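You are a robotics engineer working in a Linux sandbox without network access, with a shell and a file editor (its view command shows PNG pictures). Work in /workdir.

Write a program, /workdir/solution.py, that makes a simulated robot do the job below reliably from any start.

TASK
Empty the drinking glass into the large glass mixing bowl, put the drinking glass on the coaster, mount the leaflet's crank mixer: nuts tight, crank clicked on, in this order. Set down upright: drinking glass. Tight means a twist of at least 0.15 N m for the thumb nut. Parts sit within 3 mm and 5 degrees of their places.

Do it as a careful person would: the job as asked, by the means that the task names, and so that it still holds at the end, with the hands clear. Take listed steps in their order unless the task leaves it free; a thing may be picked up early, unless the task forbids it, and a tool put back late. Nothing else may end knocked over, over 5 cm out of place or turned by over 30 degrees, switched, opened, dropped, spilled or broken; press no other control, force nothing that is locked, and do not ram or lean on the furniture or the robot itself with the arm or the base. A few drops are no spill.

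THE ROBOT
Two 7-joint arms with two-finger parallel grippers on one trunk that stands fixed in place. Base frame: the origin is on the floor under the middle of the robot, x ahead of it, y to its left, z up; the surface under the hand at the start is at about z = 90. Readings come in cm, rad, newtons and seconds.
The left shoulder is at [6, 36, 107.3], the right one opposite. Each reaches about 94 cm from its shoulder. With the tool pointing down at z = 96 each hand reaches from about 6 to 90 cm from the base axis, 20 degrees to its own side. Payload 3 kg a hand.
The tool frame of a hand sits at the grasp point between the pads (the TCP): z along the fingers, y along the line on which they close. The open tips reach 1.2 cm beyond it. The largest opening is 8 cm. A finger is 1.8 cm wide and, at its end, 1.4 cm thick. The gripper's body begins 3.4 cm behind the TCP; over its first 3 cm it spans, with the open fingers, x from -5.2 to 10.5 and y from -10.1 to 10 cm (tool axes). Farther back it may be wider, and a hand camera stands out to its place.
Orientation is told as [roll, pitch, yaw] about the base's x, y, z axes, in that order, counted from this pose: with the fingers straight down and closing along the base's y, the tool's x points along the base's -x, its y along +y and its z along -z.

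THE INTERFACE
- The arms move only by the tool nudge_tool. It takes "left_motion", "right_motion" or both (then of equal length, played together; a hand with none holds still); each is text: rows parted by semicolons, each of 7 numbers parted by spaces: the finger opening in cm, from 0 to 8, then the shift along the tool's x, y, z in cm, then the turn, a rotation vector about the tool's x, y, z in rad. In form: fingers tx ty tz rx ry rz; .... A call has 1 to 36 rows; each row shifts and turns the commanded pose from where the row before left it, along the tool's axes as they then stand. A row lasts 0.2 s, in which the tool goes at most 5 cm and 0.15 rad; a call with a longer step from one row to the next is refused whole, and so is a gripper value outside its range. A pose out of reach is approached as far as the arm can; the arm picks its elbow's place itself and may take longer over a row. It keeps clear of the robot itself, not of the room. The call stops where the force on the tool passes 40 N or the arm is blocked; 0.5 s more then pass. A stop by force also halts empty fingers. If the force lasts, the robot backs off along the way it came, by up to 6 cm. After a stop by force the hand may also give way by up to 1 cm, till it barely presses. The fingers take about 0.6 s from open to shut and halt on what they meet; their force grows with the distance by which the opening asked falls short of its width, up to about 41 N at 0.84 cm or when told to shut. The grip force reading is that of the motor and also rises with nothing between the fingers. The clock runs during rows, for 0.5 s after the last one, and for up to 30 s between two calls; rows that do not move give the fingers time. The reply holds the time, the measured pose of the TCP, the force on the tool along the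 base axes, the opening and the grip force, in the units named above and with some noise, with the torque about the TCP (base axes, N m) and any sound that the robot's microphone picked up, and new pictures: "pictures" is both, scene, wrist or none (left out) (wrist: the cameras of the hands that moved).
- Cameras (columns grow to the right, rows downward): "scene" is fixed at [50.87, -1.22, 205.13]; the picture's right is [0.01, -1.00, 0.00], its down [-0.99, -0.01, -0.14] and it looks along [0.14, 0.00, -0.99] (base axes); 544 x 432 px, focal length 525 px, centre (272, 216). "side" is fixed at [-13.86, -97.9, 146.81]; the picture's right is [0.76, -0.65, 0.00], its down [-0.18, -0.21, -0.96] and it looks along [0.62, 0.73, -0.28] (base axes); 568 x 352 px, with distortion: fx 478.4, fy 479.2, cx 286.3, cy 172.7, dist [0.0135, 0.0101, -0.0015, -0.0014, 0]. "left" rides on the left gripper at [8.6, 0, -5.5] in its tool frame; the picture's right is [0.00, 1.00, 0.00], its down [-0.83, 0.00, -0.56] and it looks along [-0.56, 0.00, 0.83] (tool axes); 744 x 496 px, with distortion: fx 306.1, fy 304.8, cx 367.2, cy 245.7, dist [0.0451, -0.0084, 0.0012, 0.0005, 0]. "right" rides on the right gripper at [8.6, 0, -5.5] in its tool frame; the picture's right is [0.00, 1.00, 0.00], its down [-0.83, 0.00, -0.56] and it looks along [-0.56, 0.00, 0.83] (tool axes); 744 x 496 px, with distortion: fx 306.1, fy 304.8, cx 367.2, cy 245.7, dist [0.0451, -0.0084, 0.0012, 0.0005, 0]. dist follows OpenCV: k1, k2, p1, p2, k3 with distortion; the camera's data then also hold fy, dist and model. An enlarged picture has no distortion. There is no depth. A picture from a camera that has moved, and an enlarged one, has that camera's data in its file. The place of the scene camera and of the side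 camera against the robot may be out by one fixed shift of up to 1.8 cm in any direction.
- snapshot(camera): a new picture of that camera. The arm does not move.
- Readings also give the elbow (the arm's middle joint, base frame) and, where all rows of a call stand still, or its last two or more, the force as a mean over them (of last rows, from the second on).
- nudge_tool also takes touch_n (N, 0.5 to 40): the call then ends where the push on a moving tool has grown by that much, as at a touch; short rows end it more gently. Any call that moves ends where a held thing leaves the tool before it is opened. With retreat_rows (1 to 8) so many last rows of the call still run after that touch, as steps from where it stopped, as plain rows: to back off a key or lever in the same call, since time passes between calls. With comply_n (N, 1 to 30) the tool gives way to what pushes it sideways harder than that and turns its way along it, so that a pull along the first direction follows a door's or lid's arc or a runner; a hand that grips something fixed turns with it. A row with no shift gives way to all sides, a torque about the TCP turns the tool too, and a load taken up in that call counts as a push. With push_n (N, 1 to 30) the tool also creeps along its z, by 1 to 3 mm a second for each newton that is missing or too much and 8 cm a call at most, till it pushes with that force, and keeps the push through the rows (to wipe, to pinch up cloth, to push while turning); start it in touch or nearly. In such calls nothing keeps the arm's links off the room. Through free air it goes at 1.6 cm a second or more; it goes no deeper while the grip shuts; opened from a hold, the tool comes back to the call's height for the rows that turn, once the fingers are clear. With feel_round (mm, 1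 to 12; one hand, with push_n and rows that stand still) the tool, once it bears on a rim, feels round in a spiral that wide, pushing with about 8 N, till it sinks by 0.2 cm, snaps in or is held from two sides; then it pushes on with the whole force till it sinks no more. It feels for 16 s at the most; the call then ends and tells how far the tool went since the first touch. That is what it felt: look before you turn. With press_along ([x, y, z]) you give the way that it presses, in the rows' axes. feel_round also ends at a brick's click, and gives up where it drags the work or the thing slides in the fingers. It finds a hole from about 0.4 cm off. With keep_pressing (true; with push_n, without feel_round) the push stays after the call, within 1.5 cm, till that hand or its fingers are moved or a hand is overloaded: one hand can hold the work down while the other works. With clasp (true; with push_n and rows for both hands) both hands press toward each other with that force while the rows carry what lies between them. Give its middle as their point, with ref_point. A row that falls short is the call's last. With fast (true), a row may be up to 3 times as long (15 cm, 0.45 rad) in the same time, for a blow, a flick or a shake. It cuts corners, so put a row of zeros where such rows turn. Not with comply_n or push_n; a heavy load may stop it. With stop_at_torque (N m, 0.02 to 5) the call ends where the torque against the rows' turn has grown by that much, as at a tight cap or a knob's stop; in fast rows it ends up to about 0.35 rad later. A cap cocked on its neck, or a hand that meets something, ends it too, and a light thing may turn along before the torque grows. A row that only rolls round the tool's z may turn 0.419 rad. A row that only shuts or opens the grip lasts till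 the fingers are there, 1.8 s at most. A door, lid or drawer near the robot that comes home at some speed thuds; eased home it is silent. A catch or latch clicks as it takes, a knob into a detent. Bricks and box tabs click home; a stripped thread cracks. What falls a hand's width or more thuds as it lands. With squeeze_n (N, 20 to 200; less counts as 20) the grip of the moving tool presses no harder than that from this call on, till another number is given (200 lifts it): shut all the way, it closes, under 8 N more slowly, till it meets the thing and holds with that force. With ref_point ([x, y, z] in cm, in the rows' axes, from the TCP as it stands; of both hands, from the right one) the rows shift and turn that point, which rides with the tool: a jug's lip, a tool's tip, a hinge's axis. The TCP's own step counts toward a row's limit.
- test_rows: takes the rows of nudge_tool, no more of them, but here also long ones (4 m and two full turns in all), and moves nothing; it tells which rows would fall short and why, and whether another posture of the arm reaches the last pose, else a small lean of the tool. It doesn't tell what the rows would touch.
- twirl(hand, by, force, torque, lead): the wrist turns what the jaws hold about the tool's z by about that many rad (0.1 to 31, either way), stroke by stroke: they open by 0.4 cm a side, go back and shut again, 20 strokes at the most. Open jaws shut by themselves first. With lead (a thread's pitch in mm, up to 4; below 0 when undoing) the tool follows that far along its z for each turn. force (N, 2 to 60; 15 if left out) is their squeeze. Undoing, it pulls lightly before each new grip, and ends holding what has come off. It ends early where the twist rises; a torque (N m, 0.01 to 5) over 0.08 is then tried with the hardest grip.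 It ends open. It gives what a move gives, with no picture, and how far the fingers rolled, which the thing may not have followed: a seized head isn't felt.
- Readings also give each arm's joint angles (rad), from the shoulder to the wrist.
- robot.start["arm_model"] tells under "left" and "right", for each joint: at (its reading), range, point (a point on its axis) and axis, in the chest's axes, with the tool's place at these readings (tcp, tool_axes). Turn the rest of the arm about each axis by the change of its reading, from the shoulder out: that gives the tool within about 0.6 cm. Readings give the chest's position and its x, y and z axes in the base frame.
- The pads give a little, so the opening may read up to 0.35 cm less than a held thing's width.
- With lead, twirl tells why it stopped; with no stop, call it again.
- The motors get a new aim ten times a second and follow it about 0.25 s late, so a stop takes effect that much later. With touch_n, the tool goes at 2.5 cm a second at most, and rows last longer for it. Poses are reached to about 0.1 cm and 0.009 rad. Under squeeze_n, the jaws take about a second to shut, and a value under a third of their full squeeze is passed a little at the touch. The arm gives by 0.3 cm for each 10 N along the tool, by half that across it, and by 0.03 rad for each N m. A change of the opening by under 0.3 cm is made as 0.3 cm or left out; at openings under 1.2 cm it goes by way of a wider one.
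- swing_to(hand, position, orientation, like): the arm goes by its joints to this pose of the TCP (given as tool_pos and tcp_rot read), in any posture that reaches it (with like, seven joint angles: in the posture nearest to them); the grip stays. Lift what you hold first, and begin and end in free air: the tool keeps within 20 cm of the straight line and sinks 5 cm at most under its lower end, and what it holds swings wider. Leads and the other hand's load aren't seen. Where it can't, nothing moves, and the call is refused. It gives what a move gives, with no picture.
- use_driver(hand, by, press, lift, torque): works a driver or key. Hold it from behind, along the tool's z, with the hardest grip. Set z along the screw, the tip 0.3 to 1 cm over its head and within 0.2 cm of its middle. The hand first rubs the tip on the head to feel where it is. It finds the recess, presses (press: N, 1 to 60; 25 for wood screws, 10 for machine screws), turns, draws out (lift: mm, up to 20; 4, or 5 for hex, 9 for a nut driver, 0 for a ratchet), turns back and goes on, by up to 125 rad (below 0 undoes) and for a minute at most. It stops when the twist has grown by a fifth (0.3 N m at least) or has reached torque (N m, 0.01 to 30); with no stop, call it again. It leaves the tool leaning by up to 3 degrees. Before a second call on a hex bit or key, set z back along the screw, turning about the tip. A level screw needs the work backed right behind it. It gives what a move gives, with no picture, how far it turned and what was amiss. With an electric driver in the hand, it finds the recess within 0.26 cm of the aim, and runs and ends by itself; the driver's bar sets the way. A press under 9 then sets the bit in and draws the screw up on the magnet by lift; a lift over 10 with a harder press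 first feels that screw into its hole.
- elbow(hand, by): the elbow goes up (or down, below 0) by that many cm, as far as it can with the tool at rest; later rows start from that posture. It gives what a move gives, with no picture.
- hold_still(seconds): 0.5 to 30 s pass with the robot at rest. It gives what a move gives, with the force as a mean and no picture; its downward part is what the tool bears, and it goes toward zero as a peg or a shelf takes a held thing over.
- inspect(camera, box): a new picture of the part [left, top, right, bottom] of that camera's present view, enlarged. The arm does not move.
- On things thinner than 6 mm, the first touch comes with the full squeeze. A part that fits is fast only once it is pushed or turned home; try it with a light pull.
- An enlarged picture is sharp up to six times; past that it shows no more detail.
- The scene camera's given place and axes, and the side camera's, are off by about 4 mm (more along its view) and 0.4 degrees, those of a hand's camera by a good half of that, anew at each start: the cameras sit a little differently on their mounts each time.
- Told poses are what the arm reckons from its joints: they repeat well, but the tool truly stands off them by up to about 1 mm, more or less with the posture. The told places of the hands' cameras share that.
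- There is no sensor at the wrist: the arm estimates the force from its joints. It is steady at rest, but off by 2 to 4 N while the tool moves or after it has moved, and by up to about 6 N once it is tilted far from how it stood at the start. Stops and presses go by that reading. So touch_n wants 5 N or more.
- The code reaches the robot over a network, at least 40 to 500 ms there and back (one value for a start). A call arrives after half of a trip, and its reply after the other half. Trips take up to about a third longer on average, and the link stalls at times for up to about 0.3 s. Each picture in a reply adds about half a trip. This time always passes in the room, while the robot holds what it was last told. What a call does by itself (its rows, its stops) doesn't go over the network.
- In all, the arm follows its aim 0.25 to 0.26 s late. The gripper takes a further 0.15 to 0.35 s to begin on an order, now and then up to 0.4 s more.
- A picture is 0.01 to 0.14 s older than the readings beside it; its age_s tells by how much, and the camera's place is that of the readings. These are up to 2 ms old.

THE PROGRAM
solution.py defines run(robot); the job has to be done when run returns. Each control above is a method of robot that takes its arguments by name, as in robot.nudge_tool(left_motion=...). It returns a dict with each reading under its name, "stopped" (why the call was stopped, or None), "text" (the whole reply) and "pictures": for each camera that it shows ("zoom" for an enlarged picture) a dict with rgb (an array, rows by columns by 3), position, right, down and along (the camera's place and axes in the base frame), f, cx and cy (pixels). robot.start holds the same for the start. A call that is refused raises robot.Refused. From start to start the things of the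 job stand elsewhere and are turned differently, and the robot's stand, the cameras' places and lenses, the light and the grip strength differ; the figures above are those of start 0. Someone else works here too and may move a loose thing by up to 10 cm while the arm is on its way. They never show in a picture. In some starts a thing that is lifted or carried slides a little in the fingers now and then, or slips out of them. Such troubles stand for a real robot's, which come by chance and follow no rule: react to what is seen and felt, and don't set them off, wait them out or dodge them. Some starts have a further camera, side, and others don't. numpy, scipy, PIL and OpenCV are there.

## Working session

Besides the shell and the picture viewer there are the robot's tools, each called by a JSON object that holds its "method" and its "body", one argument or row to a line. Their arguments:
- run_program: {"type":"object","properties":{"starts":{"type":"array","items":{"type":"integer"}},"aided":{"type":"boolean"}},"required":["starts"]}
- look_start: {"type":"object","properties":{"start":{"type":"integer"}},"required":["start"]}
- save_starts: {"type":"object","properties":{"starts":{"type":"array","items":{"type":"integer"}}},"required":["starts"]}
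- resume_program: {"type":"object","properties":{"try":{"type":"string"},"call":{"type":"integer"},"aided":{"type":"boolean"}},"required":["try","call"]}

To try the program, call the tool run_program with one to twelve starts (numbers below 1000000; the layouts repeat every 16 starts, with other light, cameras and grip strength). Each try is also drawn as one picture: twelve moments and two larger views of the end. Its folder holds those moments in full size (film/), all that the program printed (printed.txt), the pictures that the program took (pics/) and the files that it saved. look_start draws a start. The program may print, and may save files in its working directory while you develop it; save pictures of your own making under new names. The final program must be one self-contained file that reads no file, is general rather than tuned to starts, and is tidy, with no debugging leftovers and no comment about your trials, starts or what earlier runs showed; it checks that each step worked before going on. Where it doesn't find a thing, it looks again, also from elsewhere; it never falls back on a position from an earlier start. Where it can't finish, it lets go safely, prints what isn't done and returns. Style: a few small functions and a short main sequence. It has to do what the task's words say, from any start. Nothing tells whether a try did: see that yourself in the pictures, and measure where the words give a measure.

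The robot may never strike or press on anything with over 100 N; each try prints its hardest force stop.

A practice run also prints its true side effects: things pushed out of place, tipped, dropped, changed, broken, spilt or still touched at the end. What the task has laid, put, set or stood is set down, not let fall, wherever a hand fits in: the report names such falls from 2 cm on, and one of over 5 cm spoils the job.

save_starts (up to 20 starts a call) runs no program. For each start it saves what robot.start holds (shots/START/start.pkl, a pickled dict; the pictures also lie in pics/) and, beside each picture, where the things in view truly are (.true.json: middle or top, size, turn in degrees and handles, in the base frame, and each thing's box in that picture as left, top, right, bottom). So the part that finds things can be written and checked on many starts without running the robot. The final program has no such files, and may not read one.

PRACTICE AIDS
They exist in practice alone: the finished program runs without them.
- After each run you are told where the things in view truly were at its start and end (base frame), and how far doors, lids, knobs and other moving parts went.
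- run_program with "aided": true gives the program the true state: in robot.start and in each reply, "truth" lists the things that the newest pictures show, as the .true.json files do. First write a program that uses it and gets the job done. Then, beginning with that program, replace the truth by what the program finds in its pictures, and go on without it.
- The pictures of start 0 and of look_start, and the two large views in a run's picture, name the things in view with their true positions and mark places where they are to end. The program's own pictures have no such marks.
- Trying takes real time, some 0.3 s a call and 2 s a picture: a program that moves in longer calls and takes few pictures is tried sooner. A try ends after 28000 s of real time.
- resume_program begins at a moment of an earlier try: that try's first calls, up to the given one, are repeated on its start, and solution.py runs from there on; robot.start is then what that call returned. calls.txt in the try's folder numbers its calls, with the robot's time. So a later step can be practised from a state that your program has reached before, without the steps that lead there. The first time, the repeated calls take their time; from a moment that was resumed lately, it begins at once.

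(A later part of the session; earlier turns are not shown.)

View /workdir/pics/m0.png

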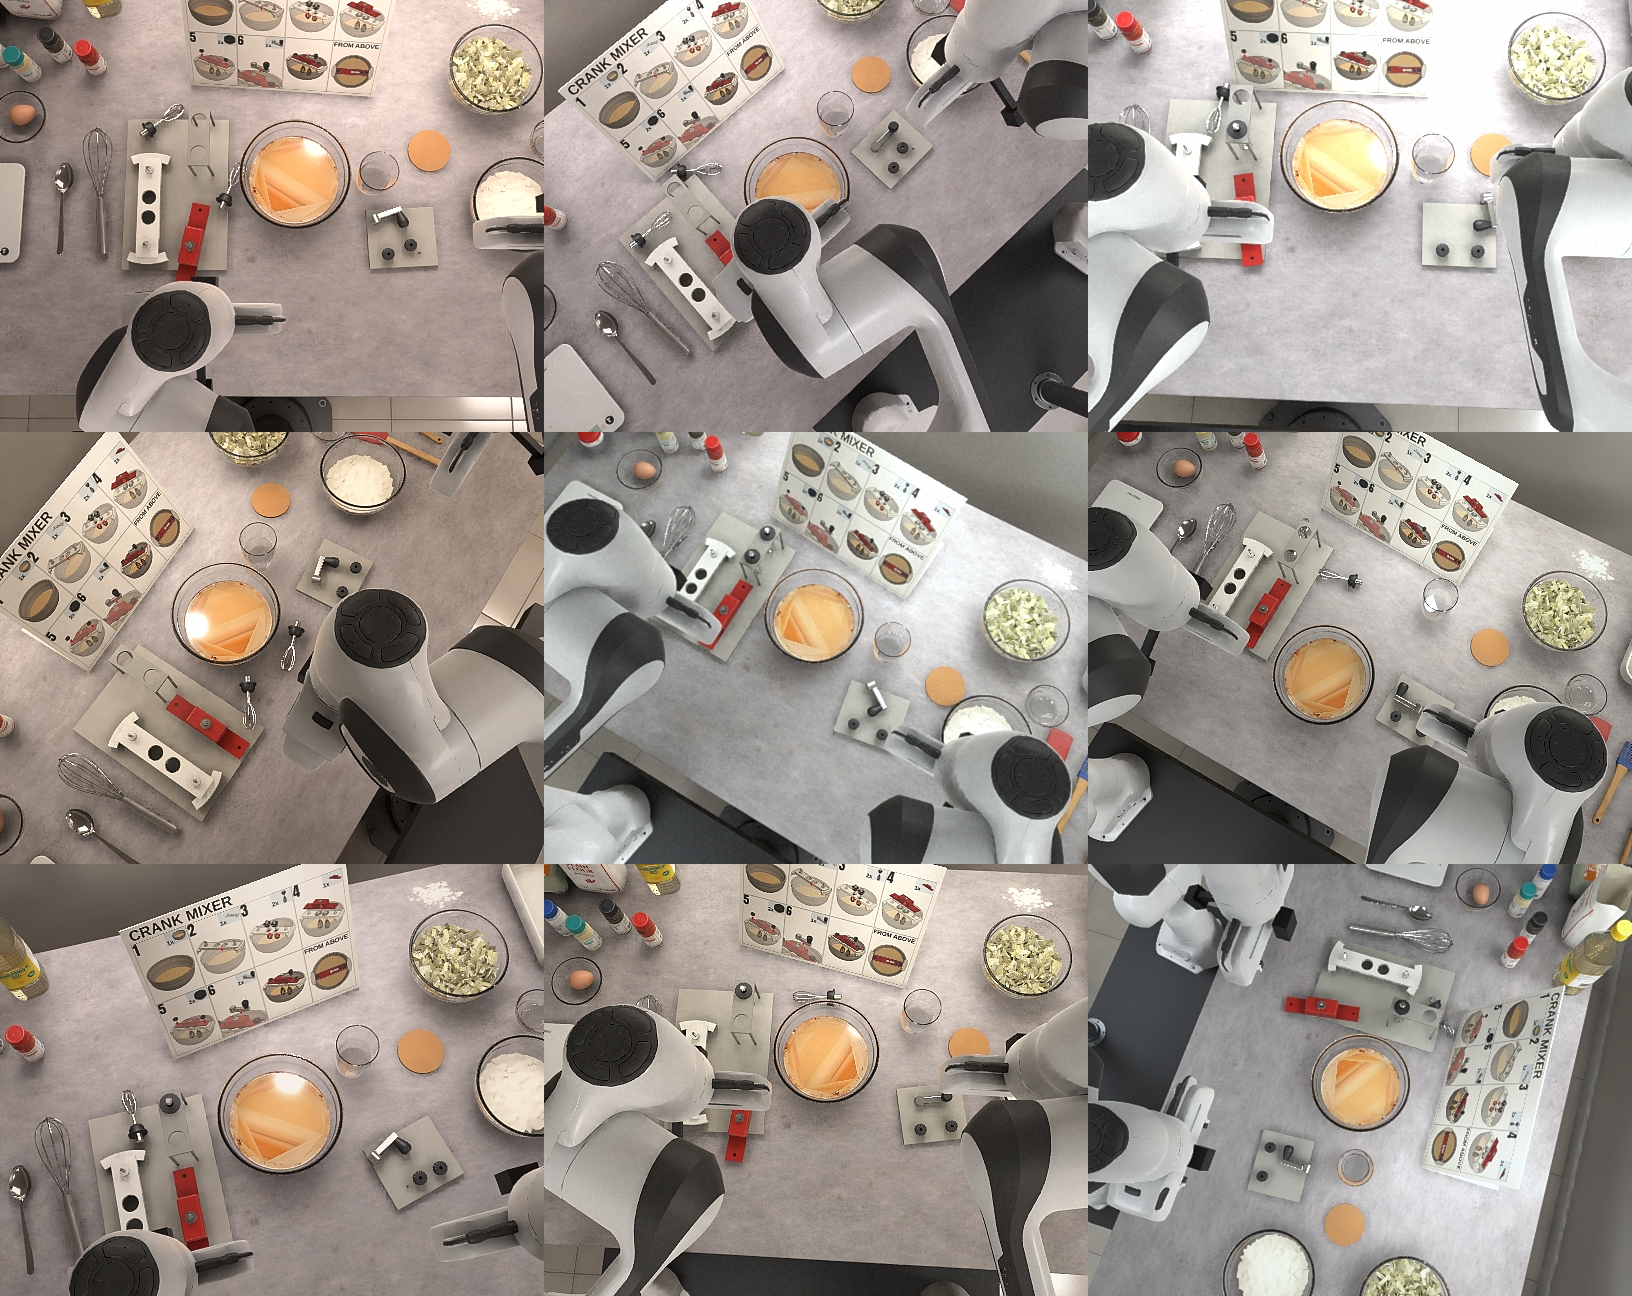

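View /workdir/pics/m1.png

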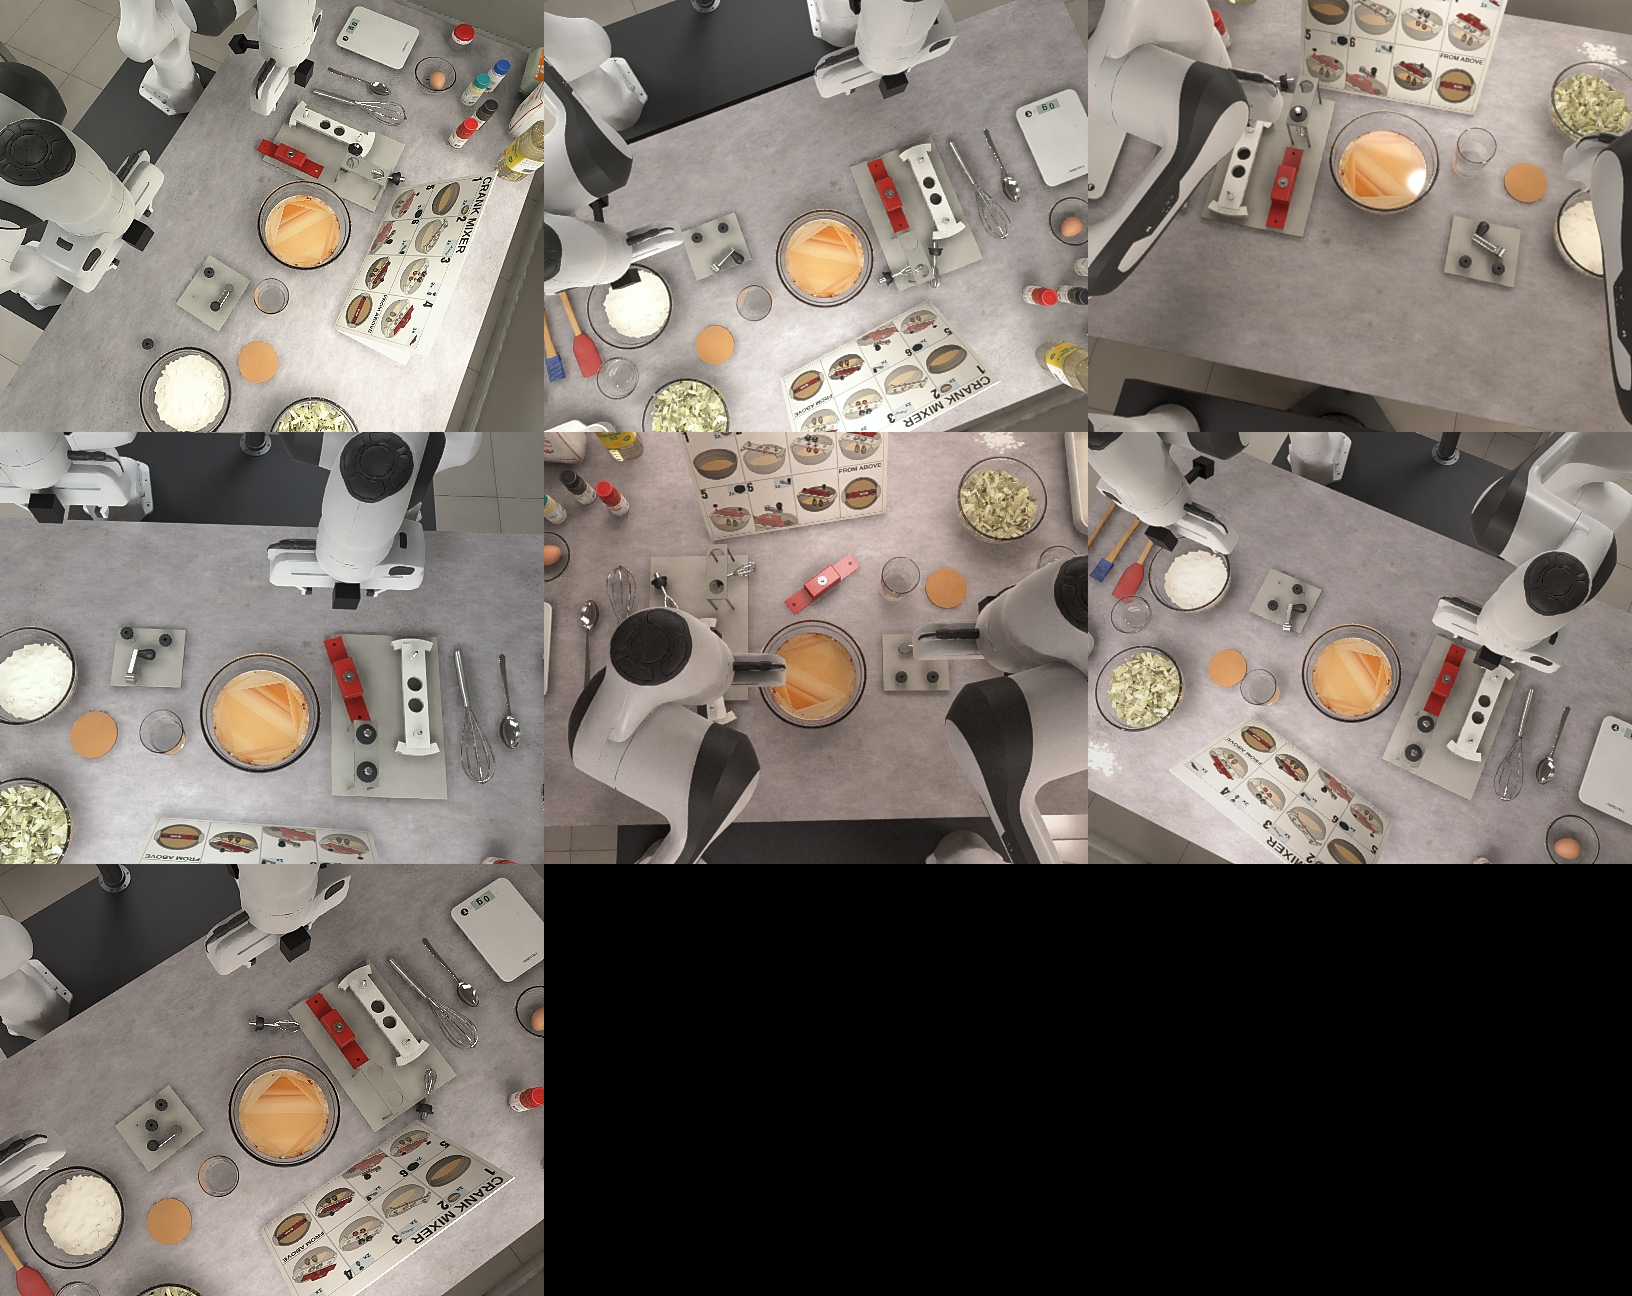

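```bash
mkdir -p /workdir/dev && cd /workdir && cat > dev/base.py <<'E'
import numpy as np, cv2, pickle
from scipy.spatial.transform import Rotation as Rot

R0 = np.diag([-1.0, 1.0, -1.0])

def rpy(roll=0.0, pitch=0.0, yaw=0.0):
    return Rot.from_euler('xyz', [roll, pitch, yaw]).as_matrix() @ R0

class Arm:
    def __init__(s, robot, side):
        s.robot, s.side = robot, side
        s.take(robot.start)
        s.p, s.R = s.mp.copy(), s.mR.copy()
        s.grip = 8.0
    def take(s, r):
        k = s.side + '_'
        s.mp = np.array(r[k + 'tool_pos'], float)
        s.mR = rpy(*r[k + 'tcp_rot'])
        s.f = np.array(r[k + 'ft_force']); s.m = np.array(r[k + 'moment'])
        s.opening = r[k + 'opening']; s.q = np.array(r[k + 'joint angles'])
        s.r = r
    def rows(s, way, step=4.0, turn=0.13):
        out = []
        p, R = s.p, s.R
        for P, Q, g in way:
            rv = Rot.from_matrix(R.T @ Q).as_rotvec()
            n = max(1, int(np.ceil(max(np.linalg.norm(P - p) / step, np.linalg.norm(rv) / turn))))
            d = (P - p) / n
            for i in range(n):
                out.append([g, *(R.T @ d), *(rv / n)])
                R = R @ Rot.from_rotvec(rv / n).as_matrix()
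            p = P
        return out
    def send(s, rows, **kw):
        kw.setdefault('pictures', 'none')
        t = '; '.join(' '.join('%.4f' % v for v in r) for r in rows)
        r = s.robot.nudge_tool(**{s.side + '_motion': t}, **kw)
        s.take(r)
        return r
    def go(s, p=None, R=None, grip=None, step=4.0, turn=0.13, **kw):
        p = s.p if p is None else np.array(p, float)
        R = s.R if R is None else R
        if grip is not None: s.grip = grip
        rows = s.rows([(p, R, s.grip)], step, turn)
        for i in range(0, len(rows), 36):
            r = s.send(rows[i:i + 36], **kw)
            if r['stopped']:
                s.p, s.R = s.mp.copy(), s.mR.copy()
                return r
        s.p, s.R = p, R
        return r
    def show(s, tag=''):
        print(tag, s.side, 'p', s.mp.round(2), 'cmd', s.p.round(2), 'rot', s.r[s.side + '_tcp_rot'], 'F', s.f, 'M', s.m, 'open', s.opening, s.r[s.side + '_finger_force'], 'q', s.q.round(2), s.r['stopped'], 't', s.r['clock'])
E
cat > dev/t1.py <<'E'
def run(robot):
    L, Rr = Arm(robot, 'left'), Arm(robot, 'right')
    print([a for a in dir(robot) if not a.startswith('_')])
    print(robot.start.get('truth'))
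    r = L.go([60, 25, 125]); L.show()
    print(r['text'])
    r = robot.inspect(camera='scene', box=[180, 0, 390, 110]); print(r.keys(), r['text'], {k: {a: b for a, b in v.items() if a != 'rgb'} for k, v in r['pictures'].items()}, r['pictures']['zoom']['rgb'].shape)
    Rr.go([68, -5, 125], rpy(0, -0.3, 0)); Rr.show()
    r = robot.snapshot(camera='right')
    robot.inspect(camera='right', box=[200, 100, 560, 340])
    Rr.go([72, -5, 115], rpy(0, -0.3, 0)); Rr.show()
    r = robot.snapshot(camera='right')
    Rr.go([60, -27, 110], rpy(0, 0.3, 0)); Rr.show()
    r = robot.snapshot(camera='right')
    L.go([65, 22, 112], rpy(0, 0.3, 0)); L.show()
    r = robot.snapshot(camera='left')
E
cat dev/base.py dev/t1.py > solution.py
```

```text
(no output)
```

{"method": "run_program", "body": {
  "starts": [0],
  "aided": true
}}

```text
start 0: the program ran to its end; ended at 15 s after 11 calls; force stops 0; side effects: none; picture: runs/002_start0/film.png
truly, at the start (base frame, cm): drinking glass middle [75.4, -22.1, 95.4], turned -91.0 degrees; large glass mixing bowl middle [75.0, -5.0, 95.2], turned -90.0 degrees; coaster top [82.5, -35.5, 90.5], turned -105.0 degrees; mixer bridge middle [69.0, 26.5, 93.3], turned 0.0 degrees; beater middle [74.0, 8.8, 92.0], turned 107.0 degrees; beater middle [88.8, 24.3, 92.0], turned -138.0 degrees; gearbox middle [60.6, 17.1, 93.1], turned 169.0 degrees; thumb nut middle [59.1, -25.4, 91.6], turned -87.0 degrees; thumb nut middle [61.1, -30.3, 91.6], turned 165.0 degrees; crank middle [66.2, -25.8, 92.0], turned -70.0 degrees; glass flour bowl middle [69.0, -51.5, 94.5], turned -70.0 degrees; crank board middle [62.8, -28.7, 90.8], turned -87.0 degrees
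truly, at the end (base frame, cm): drinking glass middle [75.4, -22.1, 95.4], turned -91.0 degrees; large glass mixing bowl middle [75.0, -5.0, 95.2], turned -90.0 degrees; coaster top [82.5, -35.5, 90.5], turned -105.0 degrees; mixer bridge middle [69.0, 26.5, 93.3], turned 0.0 degrees; beater middle [74.0, 8.8, 92.0], turned 107.0 degrees; beater middle [88.8, 24.3, 92.0], turned -138.0 degrees; gearbox middle [60.6, 17.1, 93.1], turned 169.0 degrees; thumb nut middle [59.1, -25.4, 91.6], turned -87.0 degrees; thumb nut middle [61.1, -30.3, 91.6], turned 165.0 degrees; crank middle [66.2, -25.8, 92.0], turned -70.0 degrees; crank board middle [62.8, -28.7, 90.8], turned -87.0 degrees; mixer board middle [72.5, 21.0, 95.6], turned -90.0 degrees; balloon whisk middle [72.8, 37.5, 92.2], turned 4.0 degrees; glass flour bowl middle [69.0, -51.5, 94.5], turned -70.0 degrees; coaster middle [82.5, -35.5, 90.3], turned -105.0 degrees; tablespoon middle [69.0, 46.0, 90.9], turned -2.0 degrees
-25.8, 92.0], 'size': [7.9, 2.4, 4.6], 'yaw': -70.0, 'tilt': 82, 'foot_top_z': [90.3, 93.8]}, {'name': 'glass flour bowl', 'centre': [69.0, -51.5, 94.5], 'size': [19.8, 19.8, 9.0], 'yaw': -70.0, 'tilt': 0, 'foot_top_z': [90.0, 99.0]}, {'name': 'crank board', 'centre': [62.8, -28.7, 90.8], 'size': [15.0, 13.0, 1.6], 'yaw': -87.0, 'tilt': 0, 'foot_top_z': [90.0, 91.6]}]
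 left p [ 60.01  25.02 125.05] cmd [ 60.  25. 125.] rot [-0.002, 0.0, -0.002] F [-0.3 -0.9 -0.9] M [ 0.04 -0.12  0.02] open 8.0 0.1 q [ 0.27 -0.02 -0.07  1.63  0.    1.53  0.2 ] None t 2.0
clock: 2.0
left_tool_pos: [60.01, 25.02, 125.05]
left_tcp_rot: [-0.002, 0.0, -0.002]
left_ft_force: [-0.3, -0.9, -0.9]
left_moment: [0.04, -0.12, 0.02]
left_opening: 8.0
left_finger_force: 0.1
left_joint angles: [0.274, -0.021, -0.073, 1.632, 0.0, 1.531, 0.199]
left_elbow: [13.48, 34.49, 139.09]
right_tool_pos: [58.62, -37.04, 131.83]
right_tcp_rot: [0.0, -0.002, -0.002]
right_ft_force: [0.6, 0.4, -0.1]
right_moment: [-0.08, 0.12, -0.1]
right_opening: 8.0
right_finger_force: 0.0
right_joint angles: [0.002, -0.044, -0.021, 1.482, -0.002, 1.703, -0.017]
right_elbow: [12.78, -36.22, 139.19]
left joints allow a turn about the tool's z of: [3.84, -1.745]
chest position: [-0.04, -0.0, 107.31]
chest axes: [[1.0, 0.0, 0.0002], [0.0, 1.0, 0.0001], [-0.0002, -0.0001, 1.0]]
dict_keys(['stopped', 'text', '2.59 times; it has an f, cx and cy of its own', 'truth', 'pictures']) 2.59 times; it has an f, cx and cy of its own {'zoom': {'position': array([ 50.87,  -1.22, 205.13]), 'right': array([ 0.0056, -1.    ,  0.    ]), 'down': array([-0.9904, -0.0056, -0.1383]), 'along': array([ 1.383e-01,  8.000e-04, -9.904e-01]), 'f': 1360.3, 'cx': 238.3, 'cy': 559.5, 'age_s': 0.022}} (432, 544, 3)
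 right p [ 67.94  -4.93 125.07] cmd [ 68.  -5. 125.] rot [-0.004, -0.304, 0.004] F [-0.4 -0.5  1.3] M [-0.14 -0.01 -0.04] open 8.0 0.0 q [ 0.32  0.29  0.23  1.31 -0.23  1.29  0.56] None t 5.4
 right p [ 72.01  -5.06 115.09] cmd [ 72.  -5. 115.] rot [-0.002, -0.304, 0.004] F [ 0.  -0.4  2.1] M [0.06 0.01 0.03] open 8.0 0.1 q [ 0.3   0.4   0.2   1.41 -0.25  1.08  0.57] None t 8.2
 right p [ 60.01 -27.01 110.03] cmd [ 60. -27. 110.] rot [0.002, 0.297, 0.001] F [0.6 0.  1.2] M [ 0.13  0.03 -0.17] open 8.0 0.1 q [0.03 0.17 0.13 1.74 0.03 1.53 0.15] None t 11.3
 left p [ 64.94  21.95 112.09] cmd [ 65.  22. 112.] rot [0.0, 0.302, -0.002] F [-1.8 -1.3 -0.5] M [ 0.1  -0.13 -0.16] open 8.0 0.1 q [ 0.26  0.36 -0.06  1.4   0.08  1.67  0.19] None t 13.7
```

```bash
cd /workdir; ls -R runs/002_start0; cat runs/002_start0/calls.txt; head -c 600 runs/002_start0/printed.txt
```

```text
runs/002_start0:
calls.txt
film
film.png
pics
printed.txt
solution.py

runs/002_start0/film:
00_0s.png
01_0s.png
02_5s.png
03_5s.png
04_5s.png
05_5s.png
06_11s.png
07_11s.png
08_11s.png
09_11s.png
10_15s.png
11_15s.png

runs/002_start0/pics:
000_left.json
000_left.png
000_right.json
000_right.png
000_scene.json
000_scene.png
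000_side.json
000_side.png
002_zoom.json
002_zoom.png
005_right.json
005_right.png
006_zoom.json
006_zoom.png
008_right.json
008_right.png
011_right.json
011_right.png
013_left.json
013_left.png
1 2.0 s nudge_tool
2 2.4 s inspect
3 5.4 s nudge_tool
4 5.8 s snapshot
5 6.4 s inspect
6 8.2 s nudge_tool
7 8.6 s snapshot
8 11.3 s nudge_tool
9 11.7 s snapshot
10 13.7 s nudge_tool
11 14.2 s snapshot
['Refused', 'start']
[{'name': 'drinking glass', 'centre': [75.4, -22.1, 95.4], 'size': [8.2, 8.2, 10.8], 'yaw': -91.0, 'tilt': 0, 'foot_top_z': [90.0, 100.8]}, {'name': 'large glass mixing bowl', 'centre': [75.0, -5.0, 95.2], 'size': [22.8, 22.8, 10.3], 'yaw': -90.0, 'tilt': 0, 'foot_top_z': [90.0, 100.3]}, {'name': 'coaster', 'top': [82.5, -35.5, 90.5], 'size': [8.0, 8.0], 'yaw': -105.0}, {'name': 'mixer bridge', 'centre': [69.0, 26.5, 93.3], 'size': [24.4, 8.7, 5.0], 'yaw': 0.0, 'tilt': 0, 'foot_top_z': [90.8, 95.8]}, {'name': 'beater', 'centre': [74.0, 8.8, 92.0], 'size': [3.8, 3.8, 11.9],
```

View /workdir/runs/002_start0/film.png

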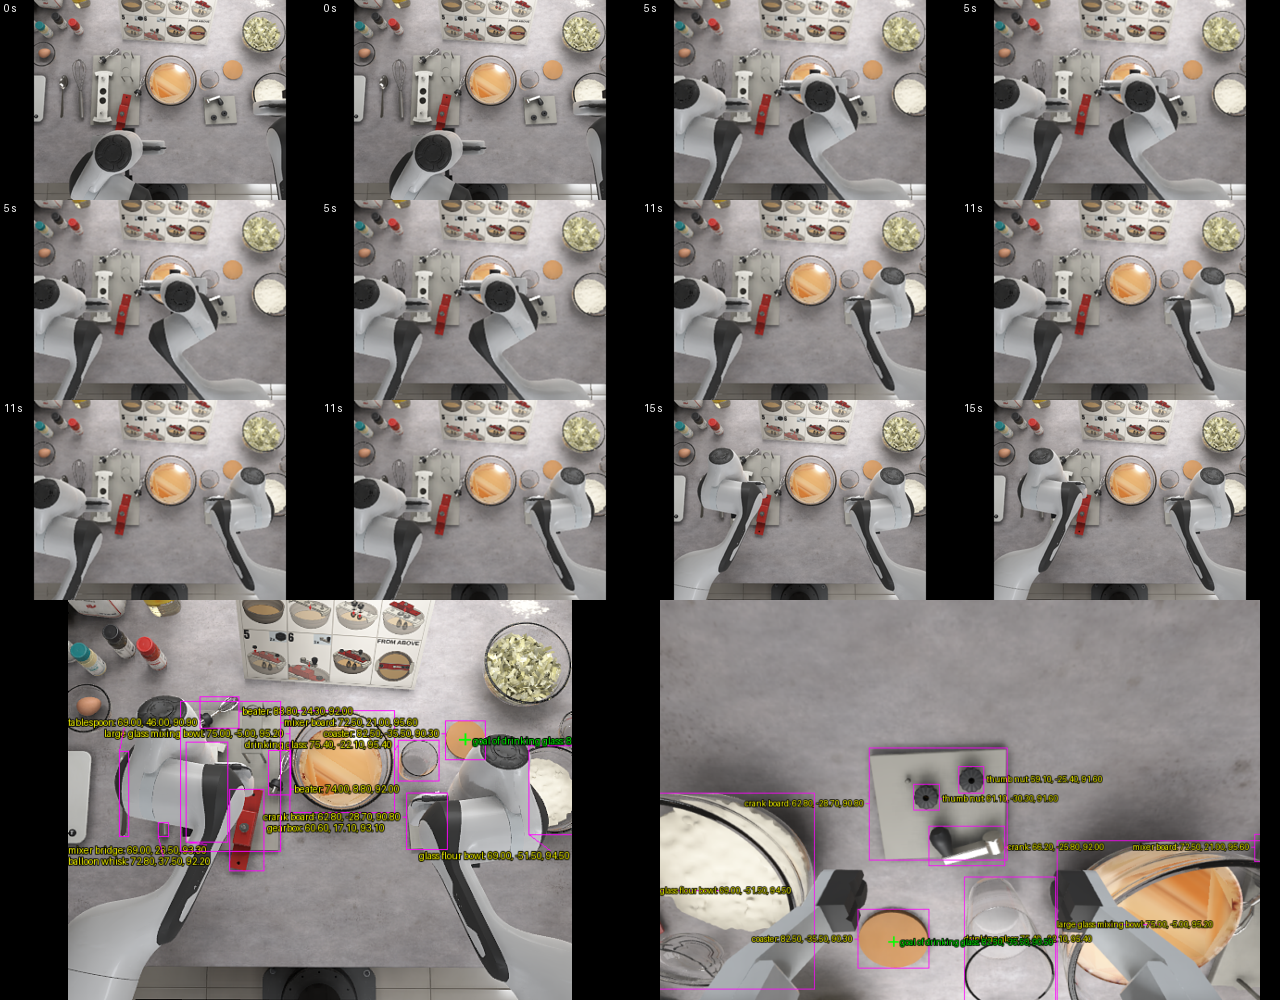

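```bash
cd /workdir; python3 - <<'E'
from PIL import Image
d='runs/002_start0/pics/'
W=Image.new('RGB',(744*2,496*3))
for i,n in enumerate(['005_right','006_zoom','008_right','011_right','013_left','002_zoom']):
    im=Image.open(d+n+'.png')
    if i<5: im=im.rotate(180)
    W.paste(im,((i%2)*744,(i//2)*496))
W.save('pics/a.png')
E
```

```text
(no output)
```

View /workdir/pics/a.png

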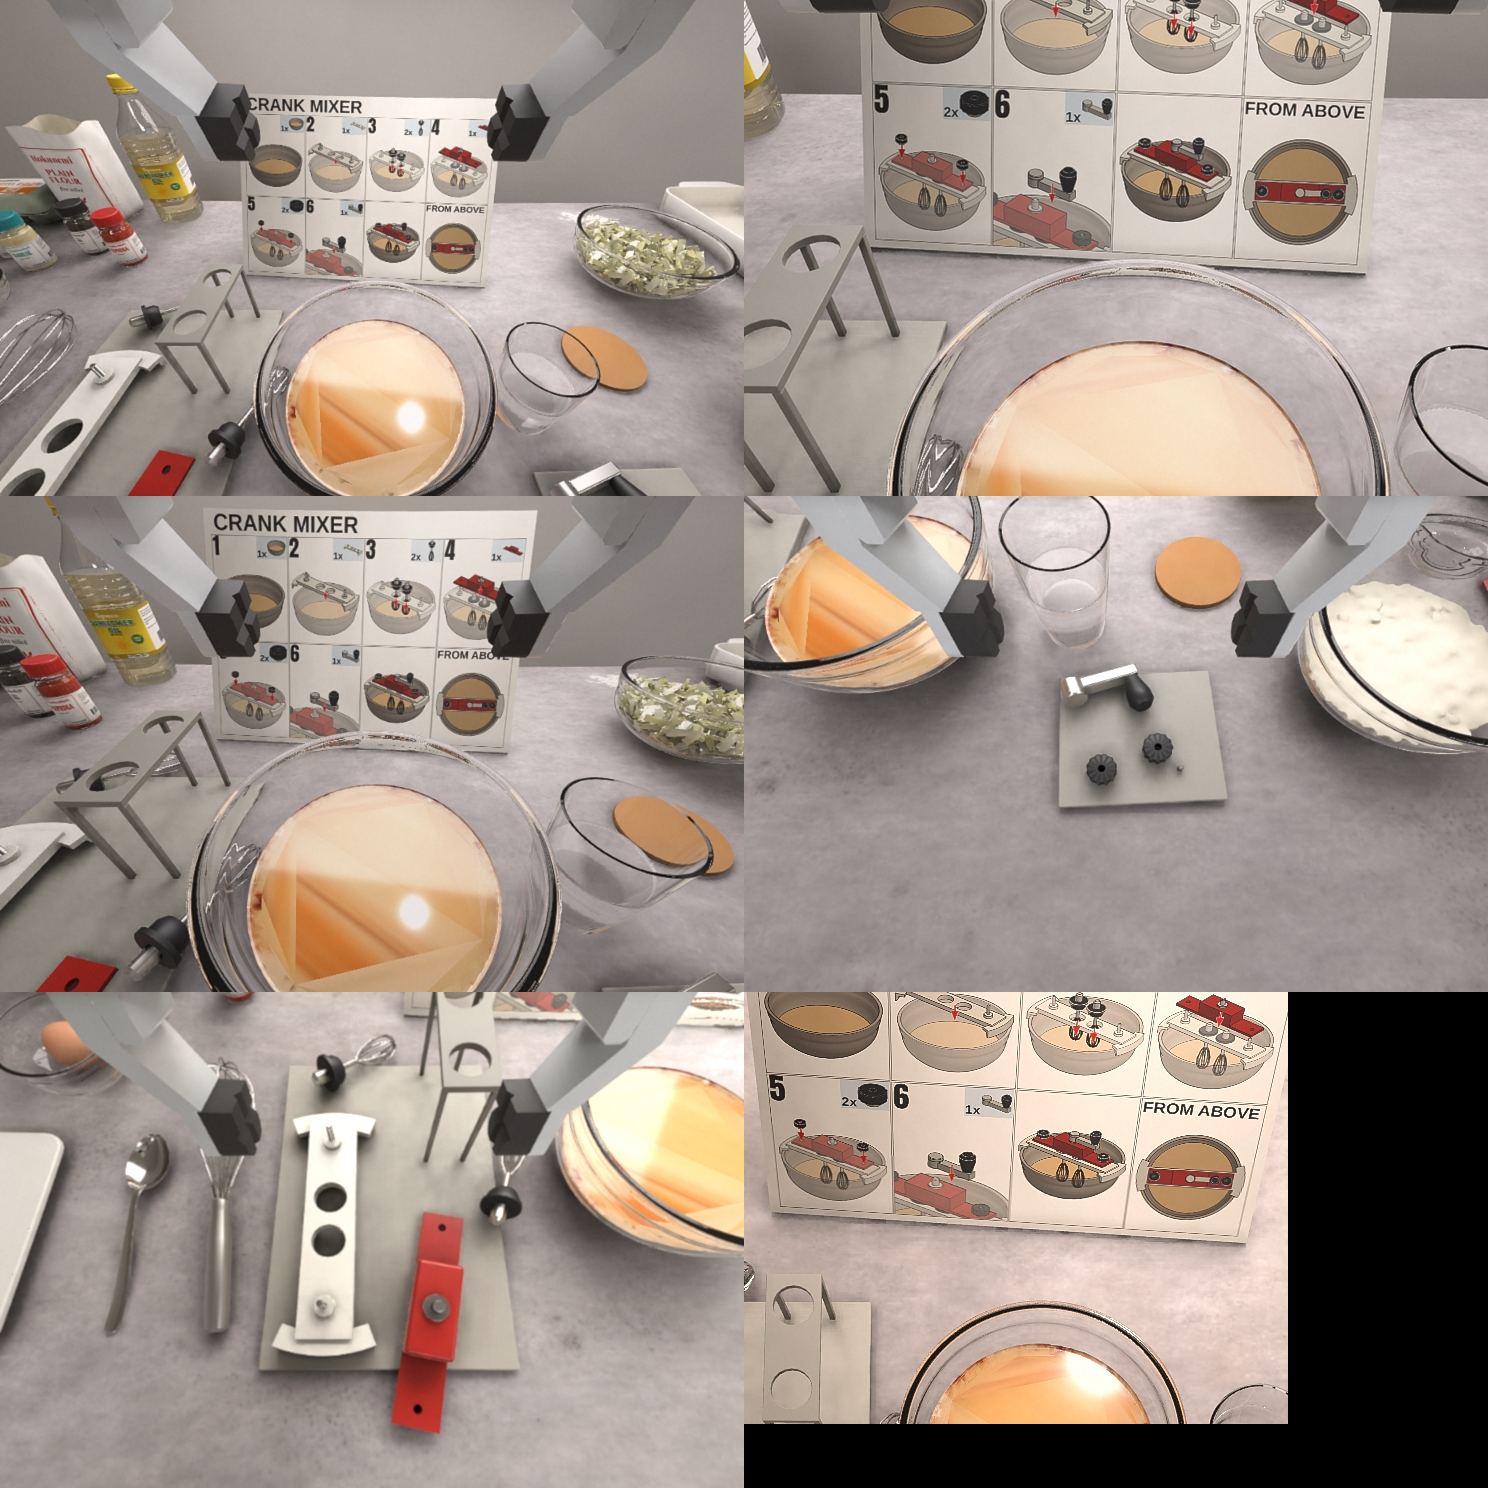

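```bash
cd /workdir && cat >> dev/base.py <<'E'

CAM_P = np.array([8.6, 0, -5.5])
def cam_pose(target, dist, az, el):
    """tool pose so that the hand camera looks at target from dist, heading az, looking down by el"""
    pitch = el - np.arctan2(0.826, 0.5637)
    R = rpy(0, pitch, az)
    a = np.array([np.cos(el) * np.cos(az), np.cos(el) * np.sin(az), -np.sin(el)])
    c = np.array(target, float) - dist * a
    return c - R @ CAM_P, R

def project(pic, P):
    d = np.asarray(P, float) - pic['position']
    x, y, z = d @ pic['right'], d @ pic['down'], d @ pic['along']
    x, y = x / z, y / z
    if 'dist' in pic:
        k1, k2, p1, p2, k3 = pic['dist']
        r2 = x * x + y * y
        s = 1 + k1 * r2 + k2 * r2 * r2 + k3 * r2 ** 3
        x, y = x * s + 2 * p1 * x * y + p2 * (r2 + 2 * x * x), y * s + p1 * (r2 + 2 * y * y) + 2 * p2 * x * y
    return np.stack([pic['cx'] + pic['f'] * x, pic['cy'] + pic.get('fy', pic['f']) * y], -1)

def hand_cam(robot, arm):
    s = robot.start
    pic = s['pictures'][arm.side]
    R = rpy(*s[arm.side + '_tcp_rot']); p = np.array(s[arm.side + '_tool_pos'])
    out = {k: v for k, v in pic.items() if k != 'rgb'}
    out['position'] = arm.mp + arm.mR @ R.T @ (pic['position'] - p)
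    for k in ('right', 'down', 'along'):
        out[k] = arm.mR @ R.T @ pic[k]
    return out

def zoom(robot, arm, P, half):
    c = hand_cam(robot, arm)
    u, v = project(c, P)
    w = half * c['f'] / ((np.array(P) - c['position']) @ c['along'])
    w = max(w, 62)
    box = [u - w, v - w / 1.5, u + w, v + w / 1.5]
    box = [int(max(0, box[0])), int(max(0, box[1])), int(min(744, box[2])), int(min(496, box[3]))]
    return robot.inspect(camera=arm.side, box=box)['pictures']['zoom']
E
cat > dev/t1.py <<'E'
def run(robot):
    L, Rr = Arm(robot, 'left'), Arm(robot, 'right')
    D = np.radians
    # start 12
    L.go([45, 40, 130])
    Rr.go([60, 5, 125], rpy(0, -0.3, 0)); 
    Rr.go([64, 5, 115], rpy(0, -0.3, 0)); Rr.show()
    robot.snapshot(camera='right')
    for b in ([200, 330, 380, 450], [370, 330, 550, 450], [200, 230, 380, 350], [370, 230, 550, 350]):
        robot.inspect(camera='right', box=b)
    Rr.go([60, -5, 125], rpy(0, 0, 0))
    for P, d, az, el, h in [([52, -20, 91.5], 25, 0, 90, 9), ([52, -20, 91.5], 25, 0, 45, 8), ([52, -20, 91.5], 25, 80, 45, 8), ([69.5, -13.2, 95], 30, 20, 35, 10), ([65, 5, 96], 42, 20, 35, 16)]:
        p, R = cam_pose(P, d, D(az), D(el))
        Rr.go([*Rr.p[:2], 120]); Rr.go([*p[:2], 120], R); Rr.go(p, R); Rr.show()
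        zoom(robot, Rr, P, h)
    Rr.go([45, -40, 130], rpy())
    for P, d, az, el, h in [([59, 36.5, 93], 30, -90, 90, 14), ([59, 36.5, 93], 30, -90, 40, 14), ([56, 22.7, 93], 30, -72, 90, 12), ([56, 22.7, 93], 30, -72, 50, 12),  ([72, 24.8, 98], 30, -90, 30, 11), ([72, 24.8, 102], 25, -90, 90, 7), ([55, 36.5, 93], 25, 0, 35, 8)]:
        p, R = cam_pose(P, d, D(az), D(el))
        L.go([*L.p[:2], 122]); L.go([*p[:2], 122], R); L.go(p, R); L.show()
        zoom(robot, L, P, h)
E
cat dev/base.py dev/t1.py > solution.py
cat > dev/mont.py <<'E'
import sys,glob
from PIL import Image, ImageDraw
# usage: mont.py out cols scale rot files...
out,cols,sc,rot=sys.argv[1],int(sys.argv[2]),float(sys.argv[3]),int(sys.argv[4])
fs=sys.argv[5:]
ims=[Image.open(f).convert('RGB') for f in fs]
ims=[im.resize((int(im.width*sc),int(im.height*sc)),Image.LANCZOS).rotate(rot) for im in ims]
w=max(i.width for i in ims);h=max(i.height for i in ims)
W=Image.new('RGB',(w*cols,h*((len(ims)+cols-1)//cols)))
for i,(im,f) in enumerate(zip(ims,fs)):
    ImageDraw.Draw(im).text((3,3),'/'.join(f.split('/')[-3::2]) if f.count('/')>=2 else f,fill=(255,255,0))
    W.paste(im,((i%cols)*w,(i//cols)*h))
W.save(out)
E
```

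```text
(no output)
```

{"method": "run_program", "body": {
  "starts": [12]
}}

```text
start 12: the program ran to its end; ended at 75 s after 58 calls; force stops 0; side effects: none; picture: runs/003_start12/film.png
truly, at the start (base frame, cm): drinking glass middle [69.5, -13.2, 95.4], turned 164.0 degrees; large glass mixing bowl middle [65.0, 5.0, 95.2], turned -90.0 degrees; coaster top [69.0, -29.1, 90.5], turned -107.0 degrees; mixer bridge middle [59.0, 36.5, 93.3], turned 0.0 degrees; beater middle [68.9, 24.8, 97.4], turned -90.0 degrees; beater middle [75.7, 24.8, 97.4], turned -90.0 degrees; gearbox middle [56.0, 22.7, 93.1], turned -162.0 degrees; thumb nut middle [48.7, -16.0, 91.6], turned -90.0 degrees; thumb nut middle [47.4, -24.4, 91.6], turned 55.0 degrees; crank middle [54.7, -20.6, 92.0], turned 174.0 degrees; mixer board middle [62.5, 31.0, 95.6], turned -90.0 degrees; crank board middle [52.2, -19.5, 90.8], turned -90.0 degrees
truly, at the end (base frame, cm): drinking glass middle [69.5, -13.2, 95.4], turned 164.0 degrees; large glass mixing bowl middle [65.0, 5.0, 95.2], turned -90.0 degrees; coaster top [69.0, -29.1, 90.5], turned -107.0 degrees; mixer bridge middle [59.0, 36.5, 93.3], turned 0.0 degrees; beater middle [68.9, 24.8, 97.4], turned -90.0 degrees; beater middle [75.7, 24.8, 97.4], turned -90.0 degrees; gearbox middle [56.0, 22.7, 93.1], turned -162.0 degrees; thumb nut middle [48.7, -16.0, 91.6], turned -90.0 degrees; thumb nut middle [47.4, -24.4, 91.6], turned 55.0 degrees; crank middle [54.7, -20.6, 92.0], turned 174.0 degrees; balloon whisk middle [62.8, 47.5, 92.2], turned 4.0 degrees; mixer board middle [62.5, 31.0, 95.6], turned -90.0 degrees; tablespoon middle [59.0, 56.0, 90.9], turned -2.0 degrees;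 glass flour bowl middle [59.0, -41.5, 94.5], turned -70.0 degrees; kitchen scale middle [58.0, 73.0, 90.9], turned -90.0 degrees
4.   5. 115.] rot [-0.002, -0.302, -0.002] F [0.1 0.7 1.9] M [0.02 0.01 0.03] open 8.0 0.0 q [ 0.3   0.37  0.44  1.48 -0.39  1.12  0.83] None t 5.7
 right p [ 55.96 -20.   107.14] cmd [ 56.   -20.   107.11] rot [0.002, 0.6, 0.002] F [-1.8  0.3  1.6] M [-0.14 -0.38  0.  ] open 8.0 0.0 q [-0.03  0.32  0.33  1.62  0.07  1.78  0.3 ] None t 12.8
 right p [ 43.7  -20.02 105.33] cmd [ 43.79 -20.   105.37] rot [0.002, -0.185, 0.006] F [ 0.4 -0.3  1.8] M [ 0.08 -0.1  -0.04] open 8.0 0.1 q [-0.01 -0.54  0.43  2.66  0.2   0.82  0.25] None t 18.0
 right p [ 50.64 -28.13 105.35] cmd [ 50.57 -28.08 105.37] rot [0.001, -0.185, 1.395] F [-1.9 -1.   2.5] M [-0.04 -0.34 -0.05] open 8.0 0.1 q [ 0.23 -0.29 -0.11  2.45  0.18  0.93 -1.37] None t 24.0
 right p [ 55.77 -18.2  110.07] cmd [ 55.79 -18.19 110.1 ] rot [0.0, -0.359, 0.349] F [ 1.9 -2.3  0.9] M [0.19 0.11 0.21] open 8.0 0.0 q [ 0.1  -0.25  0.23  2.38  0.1   0.65 -0.08] None t 29.4
 right p [ 42.06  -3.33 117.99] cmd [ 42.06  -3.35 117.98] rot [0.0, -0.36, 0.349] F [ 1.1 -0.7  2.5] M [0.23 0.03 0.03] open 8.0 0.0 q [ 0.2  -0.48  0.5   2.33  0.14  0.91  0.28] None t 33.6
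 left p [ 58.98  32.44 113.64] cmd [ 59.    32.5  113.61] rot [0.002, 0.598, -1.566] F [ 1.4 -0.1  1.7] M [ 0.04 -0.07  0.33] open 8.0 0.1 q [ 0.25 -0.01  0.01  1.96 -0.58  1.41 -1.14] None t 41.9
 left p [ 58.96  49.7  109.37] cmd [ 59.    49.71 109.31] rot [-0.002, -0.272, -1.567] F [ 0.4 -0.1 -1.1] M [-0.01 -0.03 -0.09] open 8.0 0.1 q [-0.01  0.04 -0.33  1.96  0.28  1.25 -2.01] None t 47.1
 left p [ 57.18  18.9  113.62] cmd [ 57.24  18.89 113.61] rot [-0.002, 0.597, -1.257] F [ 1.4 -0.2  2.9] M [-0.06 -0.06  0.2 ] open 8.0 0.0 q [ 0.36  0.2   0.13  1.64 -0.43  1.75 -0.74] None t 52.3
 left p [ 52.77  32.31 111.36] cmd [ 52.85  32.38 111.36] rot [0.002, -0.101, -1.258] F [ 1.   0.2 -0.8] M [-0.02 -0.04  0.01] open 8.0 0.0 q [ 0.24 -0.29 -0.18  2.28  0.05  1.11 -1.21] None t 56.9
 left p [ 71.99  40.58 111.7 ] cmd [ 72.    40.65 111.77] rot [-0.004, -0.452, -1.565] F [ 0.6  1.3 -1.6] M [-0.33  0.19 -0.01] open 8.0 0.1 q [ 0.05  0.4  -0.31  1.44  0.56  1.46 -1.92] None t 62.9
 left p [ 71.97  20.8  117.57] cmd [ 72.    20.8  117.61] rot [-0.004, 0.6, -1.569] F [1.5 0.2 1.2] M [-0.02 -0.09  0.06] open 8.0 0.1 q [ 0.64  0.6  -0.39  1.04 -0.36  1.72 -1.3 ] None t 68.0
 left p [ 44.52  36.46 105.2 ] cmd [ 44.51  36.5  105.23] rot [0.003, -0.363, -0.004] F [0.9 0.7 0.7] M [0.03 0.14 0.  ] open 8.0 0.0 q [ 0.4  -0.72 -0.46  2.84 -0.5   0.65  0.34] None t 74.5
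```

```bash
cd /workdir; f=($(ls runs/003_start12/pics/*zoom.png)); python3 dev/mont.py pics/a.png 2 1 180 ${f[@]:0:4};python3 dev/mont.py pics/b.png 2 1 180 ${f[@]:4:6}; python3 dev/mont.py pics/c.png 2 1 180 ${f[@]:10:6}
```

```text
(no output)
```

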